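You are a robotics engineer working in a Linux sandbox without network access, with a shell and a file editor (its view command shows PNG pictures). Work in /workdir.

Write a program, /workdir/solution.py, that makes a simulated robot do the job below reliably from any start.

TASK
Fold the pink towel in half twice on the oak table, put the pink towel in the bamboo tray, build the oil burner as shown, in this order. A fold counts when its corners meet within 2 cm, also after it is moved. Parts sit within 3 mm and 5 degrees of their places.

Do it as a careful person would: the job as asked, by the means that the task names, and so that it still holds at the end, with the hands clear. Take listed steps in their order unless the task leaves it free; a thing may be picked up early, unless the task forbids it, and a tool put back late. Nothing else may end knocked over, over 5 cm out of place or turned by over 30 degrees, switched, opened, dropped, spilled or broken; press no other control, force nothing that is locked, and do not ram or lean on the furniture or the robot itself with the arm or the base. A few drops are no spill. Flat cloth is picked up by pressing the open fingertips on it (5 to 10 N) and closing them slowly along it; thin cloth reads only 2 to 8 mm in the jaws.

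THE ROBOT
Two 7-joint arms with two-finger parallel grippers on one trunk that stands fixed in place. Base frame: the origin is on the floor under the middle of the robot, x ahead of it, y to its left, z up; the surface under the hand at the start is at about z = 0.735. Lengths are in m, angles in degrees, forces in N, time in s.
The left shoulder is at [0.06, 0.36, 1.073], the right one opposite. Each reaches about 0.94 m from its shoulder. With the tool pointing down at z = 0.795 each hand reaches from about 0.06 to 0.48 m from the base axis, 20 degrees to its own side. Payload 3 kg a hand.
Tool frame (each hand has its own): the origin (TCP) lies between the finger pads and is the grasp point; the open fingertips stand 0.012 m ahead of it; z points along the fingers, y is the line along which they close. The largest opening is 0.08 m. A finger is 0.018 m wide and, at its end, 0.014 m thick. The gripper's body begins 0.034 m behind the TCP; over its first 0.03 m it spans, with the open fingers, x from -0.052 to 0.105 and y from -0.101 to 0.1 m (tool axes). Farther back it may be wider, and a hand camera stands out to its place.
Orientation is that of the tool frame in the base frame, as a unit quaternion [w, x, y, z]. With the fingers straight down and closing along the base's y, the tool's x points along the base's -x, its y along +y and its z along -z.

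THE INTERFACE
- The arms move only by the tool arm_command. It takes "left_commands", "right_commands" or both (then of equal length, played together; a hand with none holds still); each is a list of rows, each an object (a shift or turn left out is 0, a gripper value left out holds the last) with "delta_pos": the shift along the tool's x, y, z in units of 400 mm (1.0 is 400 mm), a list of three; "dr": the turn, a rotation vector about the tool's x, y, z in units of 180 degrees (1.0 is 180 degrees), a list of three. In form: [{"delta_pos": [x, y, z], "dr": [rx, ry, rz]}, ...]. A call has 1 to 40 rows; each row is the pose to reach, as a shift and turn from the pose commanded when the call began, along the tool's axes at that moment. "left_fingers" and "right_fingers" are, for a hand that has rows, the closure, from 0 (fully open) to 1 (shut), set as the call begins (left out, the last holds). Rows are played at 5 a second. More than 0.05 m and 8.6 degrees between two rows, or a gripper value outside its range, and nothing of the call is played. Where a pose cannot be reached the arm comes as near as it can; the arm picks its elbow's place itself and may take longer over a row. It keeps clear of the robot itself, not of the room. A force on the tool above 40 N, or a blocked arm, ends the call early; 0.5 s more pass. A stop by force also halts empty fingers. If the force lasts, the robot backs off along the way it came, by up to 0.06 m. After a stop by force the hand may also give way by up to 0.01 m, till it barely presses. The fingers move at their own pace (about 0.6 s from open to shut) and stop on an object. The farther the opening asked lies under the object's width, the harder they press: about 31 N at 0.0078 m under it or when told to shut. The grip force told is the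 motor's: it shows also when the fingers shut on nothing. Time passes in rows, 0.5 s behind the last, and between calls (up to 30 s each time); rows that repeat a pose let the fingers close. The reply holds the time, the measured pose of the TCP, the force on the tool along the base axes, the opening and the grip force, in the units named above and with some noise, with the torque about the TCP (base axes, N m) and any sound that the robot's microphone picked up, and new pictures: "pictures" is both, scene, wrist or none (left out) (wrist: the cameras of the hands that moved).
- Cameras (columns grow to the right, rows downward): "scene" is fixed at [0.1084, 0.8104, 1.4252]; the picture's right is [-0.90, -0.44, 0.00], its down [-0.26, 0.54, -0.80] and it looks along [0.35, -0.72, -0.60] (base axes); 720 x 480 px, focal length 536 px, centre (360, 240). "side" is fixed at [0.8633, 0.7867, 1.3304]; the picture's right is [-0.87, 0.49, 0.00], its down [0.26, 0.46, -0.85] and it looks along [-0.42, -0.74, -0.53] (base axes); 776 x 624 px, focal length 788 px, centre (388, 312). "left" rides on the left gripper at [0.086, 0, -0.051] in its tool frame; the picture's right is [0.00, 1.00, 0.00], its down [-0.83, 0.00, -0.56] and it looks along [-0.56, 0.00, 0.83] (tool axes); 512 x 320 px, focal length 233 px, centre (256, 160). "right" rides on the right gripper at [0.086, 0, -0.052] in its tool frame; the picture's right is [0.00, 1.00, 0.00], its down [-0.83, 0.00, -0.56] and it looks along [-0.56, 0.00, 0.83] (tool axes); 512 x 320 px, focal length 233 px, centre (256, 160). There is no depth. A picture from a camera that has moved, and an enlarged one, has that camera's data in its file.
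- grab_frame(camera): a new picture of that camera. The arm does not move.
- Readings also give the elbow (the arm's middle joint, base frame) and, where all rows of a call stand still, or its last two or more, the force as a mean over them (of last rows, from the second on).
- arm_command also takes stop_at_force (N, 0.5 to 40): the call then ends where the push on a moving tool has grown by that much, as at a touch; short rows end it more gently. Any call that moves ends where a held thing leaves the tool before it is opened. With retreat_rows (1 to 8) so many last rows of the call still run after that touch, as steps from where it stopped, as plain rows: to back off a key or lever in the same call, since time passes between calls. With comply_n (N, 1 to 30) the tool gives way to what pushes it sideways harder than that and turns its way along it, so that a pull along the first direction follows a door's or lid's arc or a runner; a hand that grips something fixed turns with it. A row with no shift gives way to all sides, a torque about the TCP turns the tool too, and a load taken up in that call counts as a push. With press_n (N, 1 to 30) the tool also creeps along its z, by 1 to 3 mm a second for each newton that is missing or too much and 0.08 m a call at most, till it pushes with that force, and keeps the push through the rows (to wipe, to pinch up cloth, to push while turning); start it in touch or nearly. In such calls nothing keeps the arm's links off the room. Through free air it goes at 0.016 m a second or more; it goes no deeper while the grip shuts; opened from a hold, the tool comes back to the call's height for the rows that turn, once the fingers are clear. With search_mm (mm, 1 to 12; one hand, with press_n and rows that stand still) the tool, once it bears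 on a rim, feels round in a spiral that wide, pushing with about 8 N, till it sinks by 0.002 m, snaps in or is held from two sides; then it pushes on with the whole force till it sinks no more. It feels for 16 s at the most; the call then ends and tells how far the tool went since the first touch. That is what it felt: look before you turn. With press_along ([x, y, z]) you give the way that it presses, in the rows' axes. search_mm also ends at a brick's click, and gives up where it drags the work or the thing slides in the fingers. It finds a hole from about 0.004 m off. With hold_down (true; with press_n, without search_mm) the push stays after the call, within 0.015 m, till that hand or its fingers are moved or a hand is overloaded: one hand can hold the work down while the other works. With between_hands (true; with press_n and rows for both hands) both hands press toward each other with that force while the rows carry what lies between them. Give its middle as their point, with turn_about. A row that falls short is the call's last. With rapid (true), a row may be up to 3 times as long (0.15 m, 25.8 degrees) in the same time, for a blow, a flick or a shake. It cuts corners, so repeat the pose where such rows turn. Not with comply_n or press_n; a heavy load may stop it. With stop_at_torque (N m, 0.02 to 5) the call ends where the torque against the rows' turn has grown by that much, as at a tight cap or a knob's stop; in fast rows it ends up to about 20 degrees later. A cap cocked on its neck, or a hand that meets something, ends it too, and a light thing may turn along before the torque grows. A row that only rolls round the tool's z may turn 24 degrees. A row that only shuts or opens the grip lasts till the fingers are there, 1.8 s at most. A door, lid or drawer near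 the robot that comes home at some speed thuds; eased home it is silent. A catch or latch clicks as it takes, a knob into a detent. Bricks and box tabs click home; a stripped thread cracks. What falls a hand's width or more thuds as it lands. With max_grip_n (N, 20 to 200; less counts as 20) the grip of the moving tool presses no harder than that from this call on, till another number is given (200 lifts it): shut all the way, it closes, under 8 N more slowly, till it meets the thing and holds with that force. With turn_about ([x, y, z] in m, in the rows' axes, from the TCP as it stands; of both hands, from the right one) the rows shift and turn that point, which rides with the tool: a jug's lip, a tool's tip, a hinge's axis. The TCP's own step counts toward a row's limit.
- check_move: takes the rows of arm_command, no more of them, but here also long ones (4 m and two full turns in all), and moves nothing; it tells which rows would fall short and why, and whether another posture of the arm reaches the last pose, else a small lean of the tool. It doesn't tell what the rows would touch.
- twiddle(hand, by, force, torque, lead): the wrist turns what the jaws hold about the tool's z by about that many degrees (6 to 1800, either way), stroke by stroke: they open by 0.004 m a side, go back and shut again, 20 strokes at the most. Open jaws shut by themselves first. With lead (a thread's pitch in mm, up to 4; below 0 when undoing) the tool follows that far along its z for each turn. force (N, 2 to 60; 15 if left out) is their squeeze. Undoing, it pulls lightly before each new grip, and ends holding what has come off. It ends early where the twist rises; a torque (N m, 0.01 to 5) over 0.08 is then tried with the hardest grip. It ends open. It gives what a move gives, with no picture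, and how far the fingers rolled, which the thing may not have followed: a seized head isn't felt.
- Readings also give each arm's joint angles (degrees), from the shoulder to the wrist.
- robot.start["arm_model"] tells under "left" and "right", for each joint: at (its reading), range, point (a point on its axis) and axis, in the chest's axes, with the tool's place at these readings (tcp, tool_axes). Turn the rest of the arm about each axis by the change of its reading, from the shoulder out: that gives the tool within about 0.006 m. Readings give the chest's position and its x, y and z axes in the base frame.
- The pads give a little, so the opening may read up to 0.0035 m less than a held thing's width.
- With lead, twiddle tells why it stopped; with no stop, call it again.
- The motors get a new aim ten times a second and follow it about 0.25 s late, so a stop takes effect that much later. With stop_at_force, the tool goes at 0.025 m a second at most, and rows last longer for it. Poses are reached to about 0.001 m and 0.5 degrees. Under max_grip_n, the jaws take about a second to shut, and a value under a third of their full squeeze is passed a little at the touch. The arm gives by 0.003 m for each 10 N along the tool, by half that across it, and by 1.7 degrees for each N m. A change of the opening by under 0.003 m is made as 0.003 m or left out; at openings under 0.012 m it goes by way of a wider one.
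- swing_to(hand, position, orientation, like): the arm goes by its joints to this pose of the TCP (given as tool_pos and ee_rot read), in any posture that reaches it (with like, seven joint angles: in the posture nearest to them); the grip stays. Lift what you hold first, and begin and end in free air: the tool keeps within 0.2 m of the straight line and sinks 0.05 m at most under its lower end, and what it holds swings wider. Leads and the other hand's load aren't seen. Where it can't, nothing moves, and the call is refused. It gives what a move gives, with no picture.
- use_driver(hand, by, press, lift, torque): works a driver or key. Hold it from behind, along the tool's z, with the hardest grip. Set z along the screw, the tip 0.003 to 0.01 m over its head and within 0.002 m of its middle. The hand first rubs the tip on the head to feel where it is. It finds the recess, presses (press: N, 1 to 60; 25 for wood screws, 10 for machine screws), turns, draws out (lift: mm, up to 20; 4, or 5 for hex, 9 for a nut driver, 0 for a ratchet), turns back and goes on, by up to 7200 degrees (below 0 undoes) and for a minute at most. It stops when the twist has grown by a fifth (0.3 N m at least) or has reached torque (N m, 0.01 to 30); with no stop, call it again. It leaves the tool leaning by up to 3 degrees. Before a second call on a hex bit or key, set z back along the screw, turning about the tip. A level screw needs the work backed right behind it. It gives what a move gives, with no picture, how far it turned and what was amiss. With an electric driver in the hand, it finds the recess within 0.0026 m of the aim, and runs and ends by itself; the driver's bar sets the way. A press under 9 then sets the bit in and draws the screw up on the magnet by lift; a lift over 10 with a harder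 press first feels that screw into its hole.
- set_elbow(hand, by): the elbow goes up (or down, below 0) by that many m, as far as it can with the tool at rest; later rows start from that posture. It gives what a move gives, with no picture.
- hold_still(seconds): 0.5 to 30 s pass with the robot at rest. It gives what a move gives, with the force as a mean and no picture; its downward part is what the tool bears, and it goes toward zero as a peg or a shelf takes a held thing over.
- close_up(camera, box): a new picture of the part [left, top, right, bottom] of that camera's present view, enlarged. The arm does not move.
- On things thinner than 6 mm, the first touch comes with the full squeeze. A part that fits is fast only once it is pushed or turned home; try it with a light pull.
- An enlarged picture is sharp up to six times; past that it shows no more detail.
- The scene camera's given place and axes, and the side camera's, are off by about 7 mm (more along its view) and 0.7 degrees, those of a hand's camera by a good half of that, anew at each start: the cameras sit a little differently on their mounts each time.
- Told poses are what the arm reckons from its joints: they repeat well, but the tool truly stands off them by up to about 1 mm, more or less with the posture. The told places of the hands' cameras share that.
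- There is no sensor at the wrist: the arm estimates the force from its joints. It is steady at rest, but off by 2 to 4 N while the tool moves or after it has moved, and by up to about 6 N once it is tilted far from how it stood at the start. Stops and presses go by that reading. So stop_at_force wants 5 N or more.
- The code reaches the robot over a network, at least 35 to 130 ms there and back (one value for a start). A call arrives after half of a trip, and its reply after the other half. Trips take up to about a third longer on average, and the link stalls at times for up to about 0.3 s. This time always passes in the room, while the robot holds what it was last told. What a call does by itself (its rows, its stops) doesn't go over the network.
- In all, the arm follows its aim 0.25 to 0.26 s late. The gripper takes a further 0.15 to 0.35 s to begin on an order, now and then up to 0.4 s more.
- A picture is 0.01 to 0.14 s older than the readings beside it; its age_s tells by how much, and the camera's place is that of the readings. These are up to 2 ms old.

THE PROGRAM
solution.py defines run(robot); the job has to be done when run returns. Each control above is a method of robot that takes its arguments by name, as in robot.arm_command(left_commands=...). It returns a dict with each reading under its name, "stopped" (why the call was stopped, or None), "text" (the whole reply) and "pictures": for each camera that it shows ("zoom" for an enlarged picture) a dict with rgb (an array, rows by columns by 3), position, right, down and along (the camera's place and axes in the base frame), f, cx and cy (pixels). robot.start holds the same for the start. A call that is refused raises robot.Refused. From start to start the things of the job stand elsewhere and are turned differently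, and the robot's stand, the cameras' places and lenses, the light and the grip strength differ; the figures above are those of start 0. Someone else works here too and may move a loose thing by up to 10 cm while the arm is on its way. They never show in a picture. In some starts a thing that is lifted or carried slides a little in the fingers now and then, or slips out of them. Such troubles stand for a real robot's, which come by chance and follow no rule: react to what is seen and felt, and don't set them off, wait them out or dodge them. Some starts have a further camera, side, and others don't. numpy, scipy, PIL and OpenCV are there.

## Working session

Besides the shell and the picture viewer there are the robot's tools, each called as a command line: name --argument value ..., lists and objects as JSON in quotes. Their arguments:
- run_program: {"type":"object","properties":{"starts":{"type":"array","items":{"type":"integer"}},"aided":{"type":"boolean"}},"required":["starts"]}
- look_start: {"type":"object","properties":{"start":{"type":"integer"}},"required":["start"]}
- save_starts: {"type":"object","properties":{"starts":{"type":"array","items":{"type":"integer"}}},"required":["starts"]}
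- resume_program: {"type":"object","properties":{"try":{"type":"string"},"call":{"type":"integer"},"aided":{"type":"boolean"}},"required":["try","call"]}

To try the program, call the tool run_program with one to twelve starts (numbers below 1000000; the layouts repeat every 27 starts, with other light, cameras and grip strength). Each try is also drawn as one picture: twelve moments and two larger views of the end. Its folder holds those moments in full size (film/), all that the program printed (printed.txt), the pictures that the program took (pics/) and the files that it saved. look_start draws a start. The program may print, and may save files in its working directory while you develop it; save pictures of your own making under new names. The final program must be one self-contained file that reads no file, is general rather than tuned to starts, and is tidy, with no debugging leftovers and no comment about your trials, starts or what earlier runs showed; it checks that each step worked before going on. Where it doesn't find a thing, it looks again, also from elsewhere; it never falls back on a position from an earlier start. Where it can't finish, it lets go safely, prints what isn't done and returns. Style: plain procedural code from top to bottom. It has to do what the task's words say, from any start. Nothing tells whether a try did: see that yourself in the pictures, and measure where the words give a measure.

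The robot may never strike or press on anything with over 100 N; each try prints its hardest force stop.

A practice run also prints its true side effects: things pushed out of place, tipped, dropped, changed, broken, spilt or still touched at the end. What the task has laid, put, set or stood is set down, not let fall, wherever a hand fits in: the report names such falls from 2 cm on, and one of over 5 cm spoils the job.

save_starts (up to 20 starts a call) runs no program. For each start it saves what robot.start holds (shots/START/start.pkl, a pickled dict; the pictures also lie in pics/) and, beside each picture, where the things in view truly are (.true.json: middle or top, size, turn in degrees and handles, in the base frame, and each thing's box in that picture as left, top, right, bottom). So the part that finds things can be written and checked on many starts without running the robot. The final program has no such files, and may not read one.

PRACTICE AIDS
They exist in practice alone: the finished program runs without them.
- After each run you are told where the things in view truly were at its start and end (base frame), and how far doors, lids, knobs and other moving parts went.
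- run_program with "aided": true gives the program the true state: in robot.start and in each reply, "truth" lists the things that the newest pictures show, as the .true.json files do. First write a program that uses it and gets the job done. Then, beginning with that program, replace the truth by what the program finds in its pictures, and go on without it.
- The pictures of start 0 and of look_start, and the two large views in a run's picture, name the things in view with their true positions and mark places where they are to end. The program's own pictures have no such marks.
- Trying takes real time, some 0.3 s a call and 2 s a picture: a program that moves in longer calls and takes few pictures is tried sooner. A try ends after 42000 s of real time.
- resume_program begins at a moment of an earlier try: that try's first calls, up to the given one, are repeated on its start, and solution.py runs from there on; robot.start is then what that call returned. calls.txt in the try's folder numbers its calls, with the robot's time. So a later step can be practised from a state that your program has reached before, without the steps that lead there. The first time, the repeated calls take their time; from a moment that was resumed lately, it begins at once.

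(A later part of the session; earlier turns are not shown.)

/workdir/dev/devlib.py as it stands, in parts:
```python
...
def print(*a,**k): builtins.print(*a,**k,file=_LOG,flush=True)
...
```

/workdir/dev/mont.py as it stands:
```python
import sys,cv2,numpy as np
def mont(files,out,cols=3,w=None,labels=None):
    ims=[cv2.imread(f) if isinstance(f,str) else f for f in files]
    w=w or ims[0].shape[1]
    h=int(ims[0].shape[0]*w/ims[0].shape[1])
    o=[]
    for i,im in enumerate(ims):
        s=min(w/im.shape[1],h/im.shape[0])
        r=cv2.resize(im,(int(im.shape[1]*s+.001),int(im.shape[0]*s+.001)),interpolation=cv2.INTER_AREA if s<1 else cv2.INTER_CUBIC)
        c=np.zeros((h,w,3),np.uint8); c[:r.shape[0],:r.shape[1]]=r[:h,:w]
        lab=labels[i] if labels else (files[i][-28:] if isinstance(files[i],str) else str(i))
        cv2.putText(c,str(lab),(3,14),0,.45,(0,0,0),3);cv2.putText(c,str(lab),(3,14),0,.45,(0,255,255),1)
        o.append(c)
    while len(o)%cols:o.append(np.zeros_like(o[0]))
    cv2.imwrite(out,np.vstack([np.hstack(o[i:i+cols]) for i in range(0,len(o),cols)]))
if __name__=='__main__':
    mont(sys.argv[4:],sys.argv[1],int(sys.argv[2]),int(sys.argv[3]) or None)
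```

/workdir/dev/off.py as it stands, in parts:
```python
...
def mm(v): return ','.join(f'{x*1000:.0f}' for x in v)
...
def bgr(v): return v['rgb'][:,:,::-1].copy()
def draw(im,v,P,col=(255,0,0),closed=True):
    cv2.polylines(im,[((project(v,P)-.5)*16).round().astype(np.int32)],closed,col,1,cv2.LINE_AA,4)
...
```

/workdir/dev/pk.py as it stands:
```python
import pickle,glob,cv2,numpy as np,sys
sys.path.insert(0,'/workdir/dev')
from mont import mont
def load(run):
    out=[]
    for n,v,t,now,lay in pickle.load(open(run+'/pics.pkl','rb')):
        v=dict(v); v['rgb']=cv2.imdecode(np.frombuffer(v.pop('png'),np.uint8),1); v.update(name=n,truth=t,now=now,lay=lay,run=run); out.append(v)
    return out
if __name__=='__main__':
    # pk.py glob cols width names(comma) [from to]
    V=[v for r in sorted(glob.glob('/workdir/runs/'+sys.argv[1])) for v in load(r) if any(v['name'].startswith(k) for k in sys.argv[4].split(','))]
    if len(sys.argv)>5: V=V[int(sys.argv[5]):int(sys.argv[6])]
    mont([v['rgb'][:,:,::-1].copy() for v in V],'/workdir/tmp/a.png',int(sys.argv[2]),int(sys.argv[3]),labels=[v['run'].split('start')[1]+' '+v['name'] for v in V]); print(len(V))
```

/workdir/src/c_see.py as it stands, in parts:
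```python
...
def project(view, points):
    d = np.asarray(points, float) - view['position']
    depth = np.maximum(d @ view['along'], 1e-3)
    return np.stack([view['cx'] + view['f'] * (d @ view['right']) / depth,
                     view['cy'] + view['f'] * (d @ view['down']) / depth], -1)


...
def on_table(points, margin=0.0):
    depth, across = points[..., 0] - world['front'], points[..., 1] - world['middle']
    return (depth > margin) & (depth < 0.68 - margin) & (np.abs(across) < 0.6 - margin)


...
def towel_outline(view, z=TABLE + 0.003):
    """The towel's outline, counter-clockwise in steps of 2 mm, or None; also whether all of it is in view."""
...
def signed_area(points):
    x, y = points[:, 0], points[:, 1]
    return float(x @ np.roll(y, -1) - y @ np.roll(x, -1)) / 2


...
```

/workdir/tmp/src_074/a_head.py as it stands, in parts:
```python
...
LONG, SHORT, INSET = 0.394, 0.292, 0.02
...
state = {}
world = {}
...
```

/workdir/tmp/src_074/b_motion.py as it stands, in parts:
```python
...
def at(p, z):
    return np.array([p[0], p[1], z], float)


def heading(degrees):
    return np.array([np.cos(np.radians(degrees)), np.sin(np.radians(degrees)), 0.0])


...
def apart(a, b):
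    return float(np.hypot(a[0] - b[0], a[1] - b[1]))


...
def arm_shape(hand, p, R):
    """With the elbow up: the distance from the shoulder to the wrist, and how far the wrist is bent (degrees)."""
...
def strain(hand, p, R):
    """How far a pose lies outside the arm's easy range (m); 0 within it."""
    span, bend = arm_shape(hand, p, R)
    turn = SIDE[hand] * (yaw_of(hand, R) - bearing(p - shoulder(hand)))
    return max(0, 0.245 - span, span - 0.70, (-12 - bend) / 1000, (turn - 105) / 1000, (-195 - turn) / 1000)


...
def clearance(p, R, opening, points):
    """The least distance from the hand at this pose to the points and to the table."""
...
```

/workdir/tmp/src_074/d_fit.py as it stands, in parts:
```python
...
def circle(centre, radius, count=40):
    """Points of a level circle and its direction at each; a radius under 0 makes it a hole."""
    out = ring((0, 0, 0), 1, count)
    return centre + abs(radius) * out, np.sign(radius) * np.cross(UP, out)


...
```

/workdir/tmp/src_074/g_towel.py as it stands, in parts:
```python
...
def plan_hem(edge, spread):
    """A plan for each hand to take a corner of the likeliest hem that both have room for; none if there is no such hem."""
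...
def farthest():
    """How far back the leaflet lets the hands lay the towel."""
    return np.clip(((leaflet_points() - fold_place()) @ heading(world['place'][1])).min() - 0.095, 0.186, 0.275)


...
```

View /workdir/tmp/a.png

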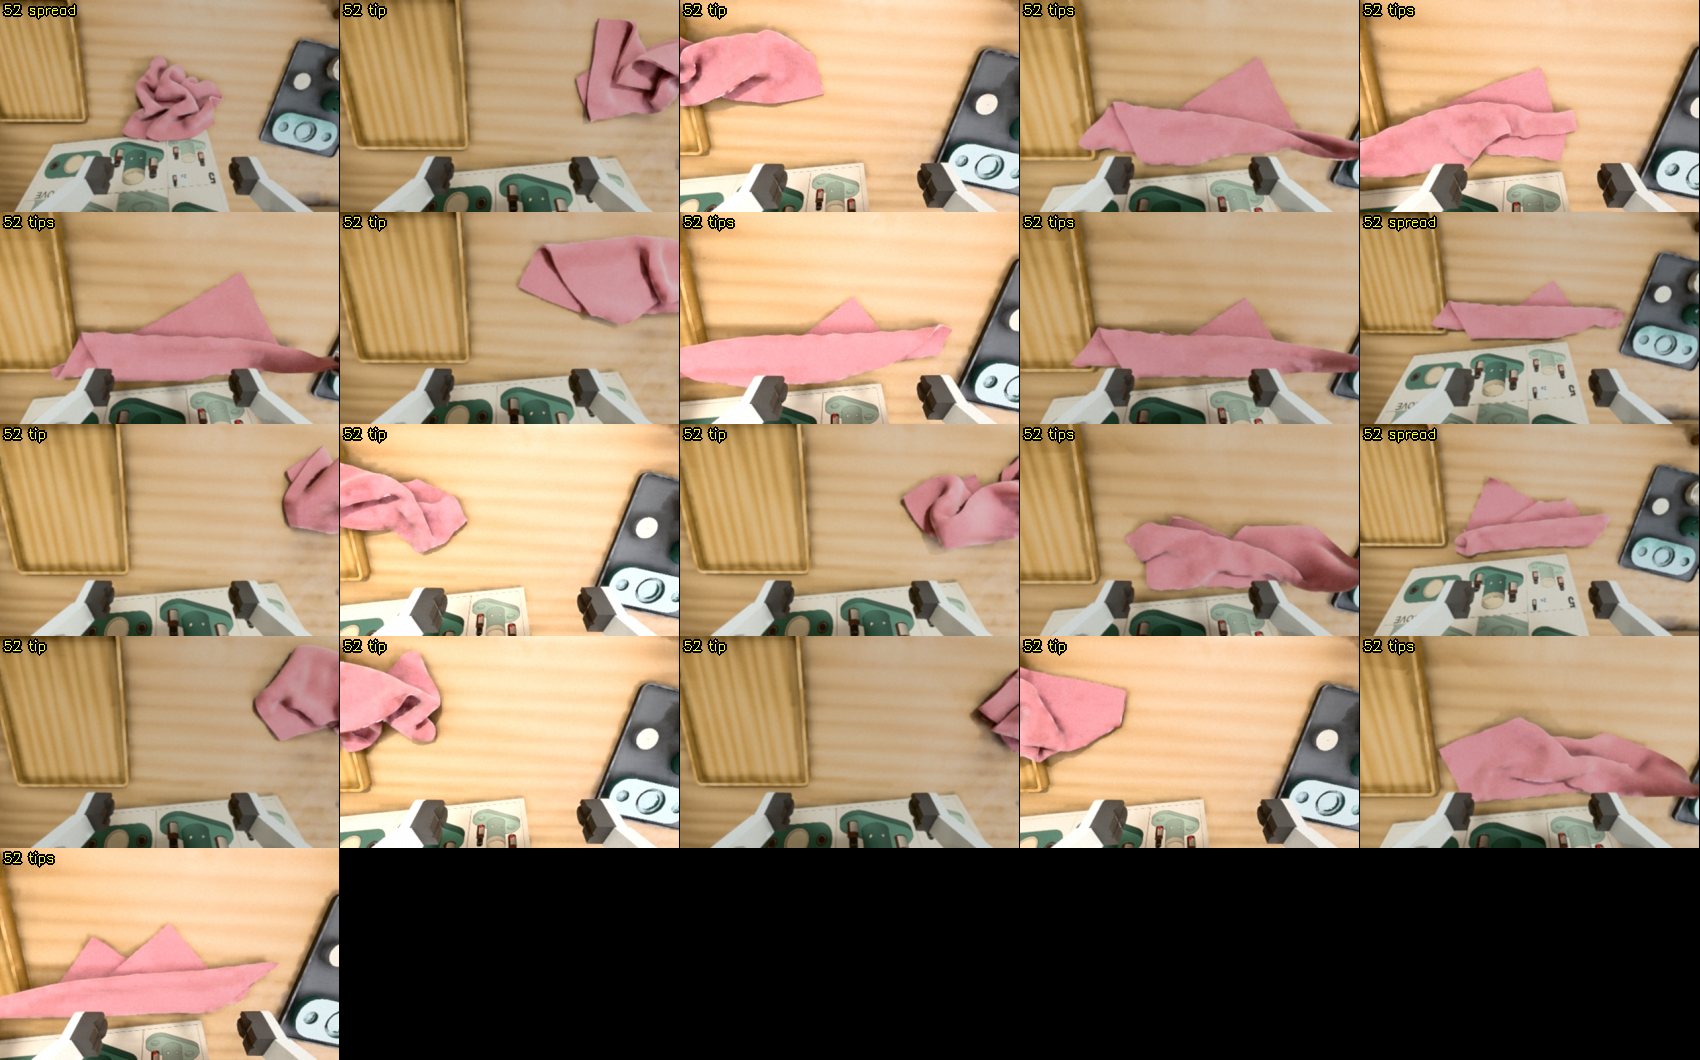

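```bash
cd /workdir && cat > dev/m4.py <<'E'
exec(open('/workdir/dev/off.py').read())
ims=[];labs=[]
for r in sorted(glob.glob('/workdir/runs/'+sys.argv[1])):
    last=None
    for v in load(r):
        T={t['name']:t for t in v['truth'] or []}
        b=T.get('bamboo tray')
        if b:
            p=np.array(b.get('top') or b['centre'])
            if last is not None and (apart(p,last[0])>.003 or abs(b['yaw']-last[1])>2): print(r[-7:],'call',last[2],v['lay']['call'],v['name'],'bamboo moved',mm(p-last[0]),b['yaw'])
            last=p,b['yaw'],v['lay']['call']
        if v['name']=='packet' and b and 'pink towel' in T and apart(T['pink towel']['centre'],p)<.1:
            c=np.array(T['pink towel']['own_corners'])
            ims.append(bgr(v)); labs.append(f"{r[-2:]}@{v['lay']['call']} 2d {mm([max(apart(a,b) for a in c for b in c)])} 3d {mm([max(np.linalg.norm(a-b) for a in c for b in c)])} z {mm(np.sort(c[:,2])-.74)} c {mm((c.mean(0)-p)[:2])}")
mont(ims,'tmp/a.png',4,420,labs)
E
python3 dev/m4.py '074*'
```

```text
start31 call 330 344 tip bamboo moved 2,-6,0 -88.0
start32 call 301 316 spread bamboo moved 4,2,0 -89.0
start40 call 184 197 packet bamboo moved 9,2,0 -90.0
start40 call 221 235 tip bamboo moved 11,2,0 -92.0
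```

View /workdir/tmp/a.png

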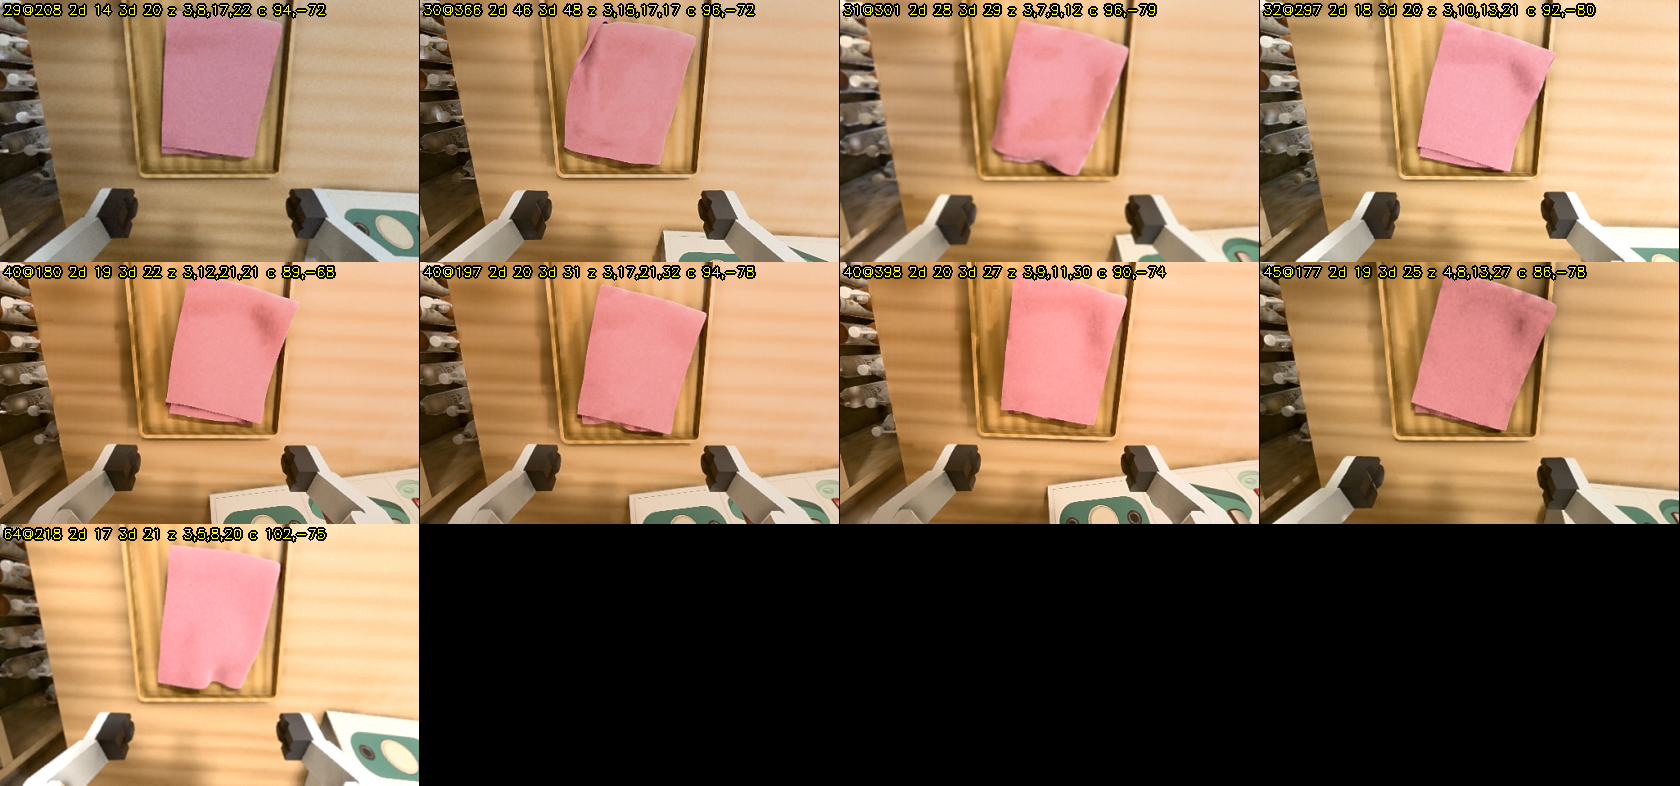

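```bash
cd /workdir && cat > dev/m5.py <<'E'
exec(open('/workdir/dev/off.py').read())
ims=[];labs=[]
for r in sorted(glob.glob('/workdir/runs/'+sys.argv[1])):
    for v in load(r):
        T={t['name']:t for t in v['truth'] or []}
        if v['name']=='corner' and 'pink towel' in T:
            c=np.array(T['pink towel']['own_corners']); tr=apart(c[0],v['lay']['world']['bamboo'][0])<.13
            if len(sys.argv)>2 and not tr: continue
            im=cv2.resize(bgr(v),None,fx=2,fy=2,interpolation=cv2.INTER_CUBIC)
            u=(project(v,c.mean(0))*2).astype(int)
            for k,p in enumerate(c[np.argsort(c[:,2])]): cv2.circle(im,tuple((project(v,p)*2).astype(int)),3,[(255,0,0),(0,255,0),(0,255,255),(255,255,255)][k],-1)
            im=im[max(0,u[1]-90):u[1]+210,u[0]-190:u[0]+190]
            ims.append(im); labs.append(f"{r[-2:]}@{v['lay']['call']}{' T'*tr} {mm([max(apart(a,b) for a in c for b in c)])}/{mm([max(np.linalg.norm(a-b) for a in c for b in c)])} z {mm(np.sort(c[:,2])-.735-.005*tr)}")
a,b=(int(x) for x in sys.argv[3:5]) if len(sys.argv)>3 else (0,99)
mont(ims[a:b],'tmp/a.png',6,280,labs[a:b]); print(len(ims))
E
python3 dev/m5.py '074*'
```

```text
27
```

View /workdir/tmp/a.png

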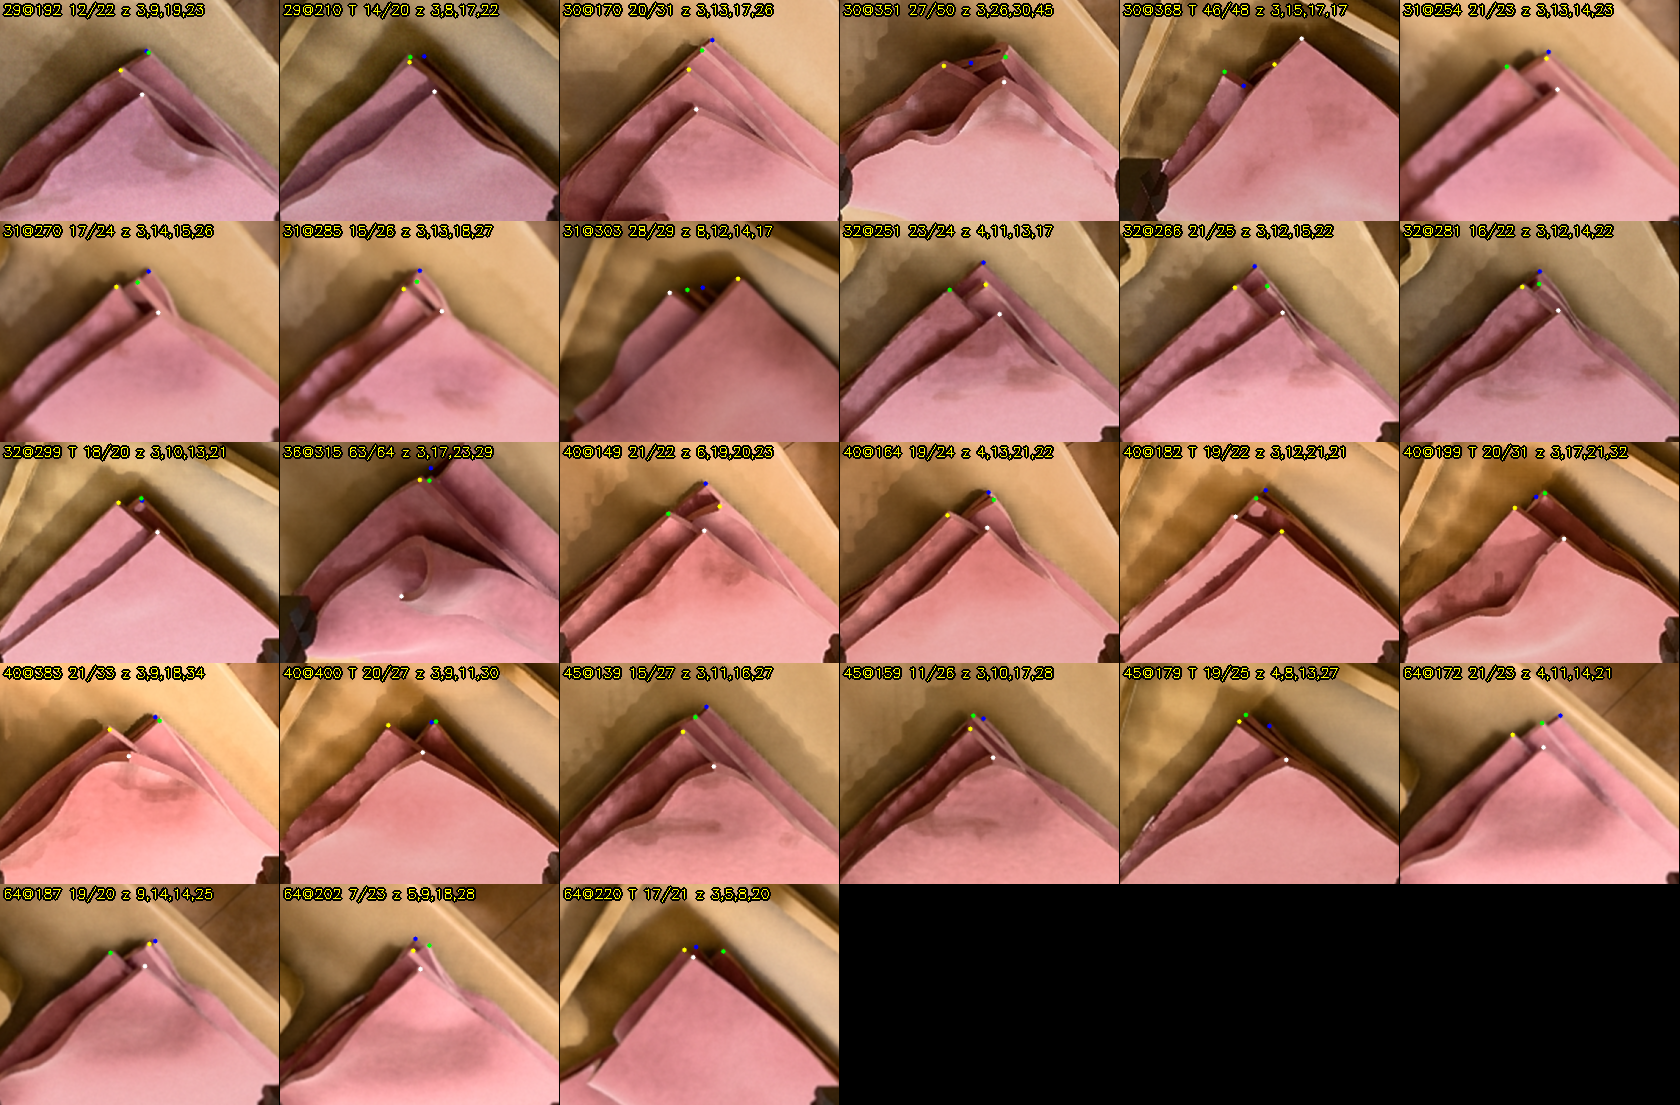

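```bash
cd /workdir && cat > dev/m6.py <<'E'
exec(open('/workdir/dev/off.py').read())
exec(open('/workdir/src/f_parts.py').read())
exec(open('/workdir/src/g_towel.py').read())
def note_hem(score,a,b,plans,qa,qb): out.append(''.join('-' if not p else 'P' if p[1] else 'B' for p in plans.values()))
ims=[];labs=[]
for r in sorted(glob.glob('/workdir/runs/'+sys.argv[1])):
    for v in load(r):
        if v['name']!='spread': continue
        world.clear(); world.update(v['lay']['world']); state['now']=v['now']; out=[]
        edge=towel_outline(v)[0]
        if edge is None: continue
        spread=signed_area(edge) > 0.62 * LONG * SHORT
        if not spread: continue
        plan_hem(edge,spread)
        if out[-1:]!=['PP'] or len(out)>1:
            im=bgr(v); draw(im,v,edge); ims.append(im); labs.append(f"{r[-11:]}@{v['lay']['call']} {out}")
mont(ims[:16],'tmp/a.png',4,420,labs); print(len(ims))
E
python3 dev/m6.py '0[67]4*'
```

```text
60
```

View /workdir/tmp/a.png

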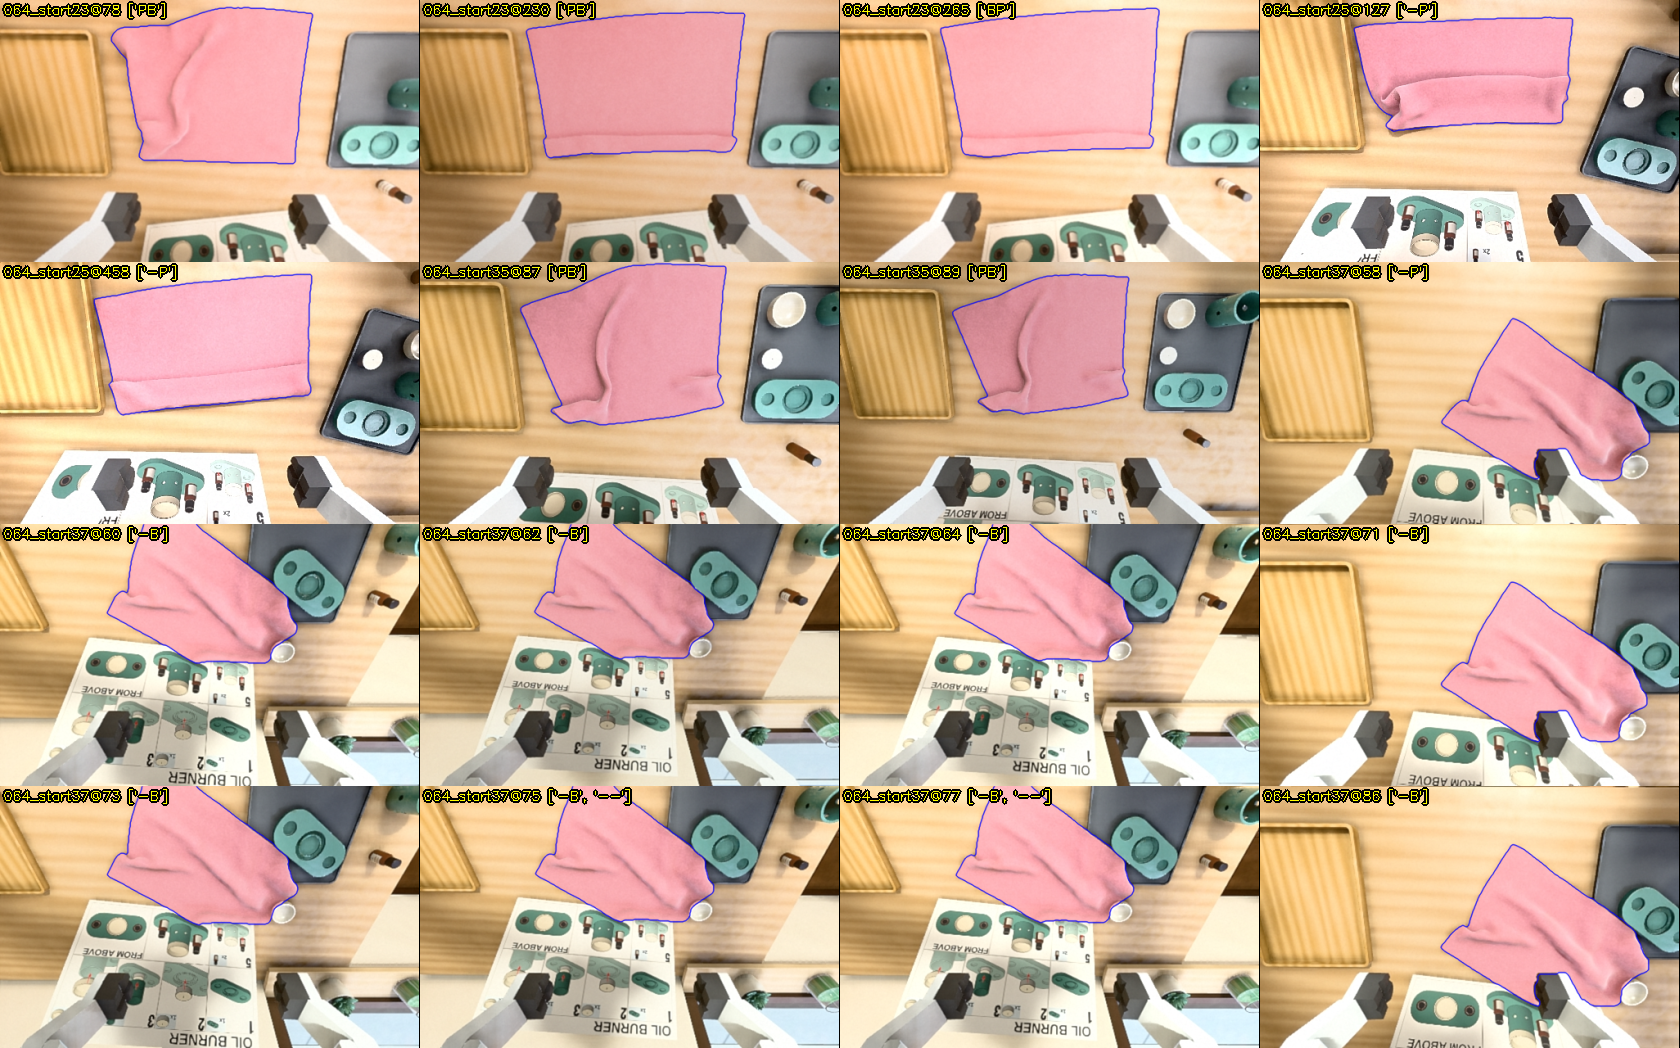

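```bash
cd /workdir && cat > dev/m7.py <<'E'
exec(open('/workdir/dev/off.py').read())
exec(open('/workdir/src/f_parts.py').read())
exec(open('/workdir/src/g_towel.py').read())
def note_hem(score,a,b,plans,qa,qb): out.append(''.join('-' if not p else 'P' if p[1] else 'B' for p in plans.values()))
def rel(p): o,y=world['place']; return [(np.array(p)-o)@heading(y),(np.array(p)-o)@heading(y+90)]
_h=has_room
def has_room(hand,p,R,points,openings=(0.05,0.025,0)):
    r=_h(hand,p,R,points,openings)
    if not r: why.append(f"{hand[0]} {mm(rel(p))} table {int(on_table(p))} strain {strain(hand,at(p,.79),R):.3f} shape {np.round(arm_shape(hand,at(p,.79),R),3)} clear {min(clearance(p,R,o,points) for o in openings):.3f}")
    return r
for pat in sys.argv[1:]:
  for r in sorted(glob.glob('/workdir/runs/'+pat)):
    for v in load(r):
        if v['name']!='spread': continue
        world.clear(); world.update(v['lay']['world']); state['now']=v['now']; out=[]; why=[]
        edge=towel_outline(v)[0]
        if edge is None: continue
        spread=signed_area(edge) > 0.62 * LONG * SHORT
        if not spread: continue
        plan_hem(edge,spread)
        if why: print(r[-11:],v['lay']['call'],out,mm(world['place'][0]),round(world['place'][1]),'far',mm([farthest()]),*why[:2],sep=' | ')
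E
python3 dev/m7.py '074*' 064_start25
```

```text
074_start29 | 125 | ['PP'] | 380,-109,735 | 2 | far | 241 | r 11,-190 table 1 strain 0.000 shape [0.267 5.962] clear 0.000
074_start32 | 65 | ['PP'] | 379,-109,735 | 3 | far | 275 | r 21,-193 table 1 strain 0.000 shape [0.276 6.827] clear 0.000
074_start32 | 170 | ['BP'] | 379,-109,735 | 3 | far | 275 | r -30,-160 table 1 strain 0.011 shape [0.234 2.908] clear 0.020
074_start33 | 110 | ['PP'] | 379,-109,735 | 3 | far | 275 | r 3,-189 table 1 strain 0.000 shape [0.26  5.321] clear 0.000
074_start33 | 112 | ['PP'] | 379,-109,735 | 3 | far | 275 | r 4,-189 table 1 strain 0.000 shape [0.26  5.354] clear 0.000
074_start36 | 131 | ['-P', '-B'] | 364,-109,735 | 7 | far | 241 | l 87,219 table 1 strain 0.000 shape [ 0.355 14.181] clear 0.000 | l 83,214 table 1 strain 0.000 shape [ 0.356 14.198] clear 0.000
074_start39 | 245 | ['-P'] | 419,-61,735 | 0 | far | 263 | l 19,191 table 1 strain 0.000 shape [ 0.363 14.854] clear 0.000 | l 22,196 table 1 strain 0.000 shape [ 0.363 14.865] clear 0.000
074_start40 | 319 | ['PP'] | 469,-109,735 | 0 | far | 275 | r 66,-187 table 1 strain 0.000 shape [ 0.399 18.257] clear 0.000
064_start25 | 127 | ['-P'] | 340,-13,735 | 3 | far | 186 | l 24,175 table 1 strain 0.000 shape [0.278 7.018] clear 0.000 | l 27,180 table 1 strain 0.000 shape [0.277 6.928] clear 0.000
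064_start25 | 458 | ['-P'] | 340,-13,735 | 3 | far | 186 | l 13,174 table 1 strain 0.000 shape [0.27  6.269] clear 0.000 | l 15,180 table 1 strain 0.000 shape [0.268 6.096] clear 0.000
```

```bash
cd /workdir && cat >> dev/m7.py <<'E'
E
sed -i 's/if not r: why.append(f"/if not r: why.append(f"hit {[mm(np.r_[rel(q),q[2]]) for q in points if apart(q,p)<.2 and min(clearance(p,R,o,q[None]) for o in openings)<=.002][:2]} yaw {yaw_of(hand,R):.0f} /' dev/m7.py; python3 dev/m7.py '074_start3[69]' 064_start25 | cut -c1-330
```

```text
074_start36 | 131 | ['-P', '-B'] | 364,-109,735 | 7 | far | 241 | hit ['94,232,744', '93,225,744'] yaw -56 l 87,219 table 1 strain 0.000 shape [ 0.355 14.181] clear 0.000 | hit ['92,218,744', '91,211,744'] yaw -102 l 83,214 table 1 strain 0.000 shape [ 0.356 14.198] clear 0.000
074_start39 | 245 | ['-P'] | 419,-61,735 | 0 | far | 263 | hit ['48,193,744', '57,192,744'] yaw -95 l 19,191 table 1 strain 0.000 shape [ 0.363 14.854] clear 0.000 | hit ['51,222,744', '51,214,744'] yaw -47 l 22,196 table 1 strain 0.000 shape [ 0.363 14.865] clear 0.000
064_start25 | 127 | ['-P'] | 340,-13,735 | 3 | far | 186 | hit ['-28,203,795', '-22,203,810'] yaw -91 l 24,175 table 1 strain 0.000 shape [0.278 7.018] clear 0.000 | hit ['-28,203,795', '-27,218,795'] yaw -45 l 27,180 table 1 strain 0.000 shape [0.277 6.928] clear 0.000
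064_start25 | 458 | ['-P'] | 340,-13,735 | 3 | far | 186 | hit ['-28,203,795', '-22,203,810'] yaw -89 l 13,174 table 1 strain 0.000 shape [0.27  6.269] clear 0.000 | hit ['-28,203,795', '-27,218,795'] yaw -45 l 15,180 table 1 strain 0.000 shape [0.268 6.096] clear 0.000
```

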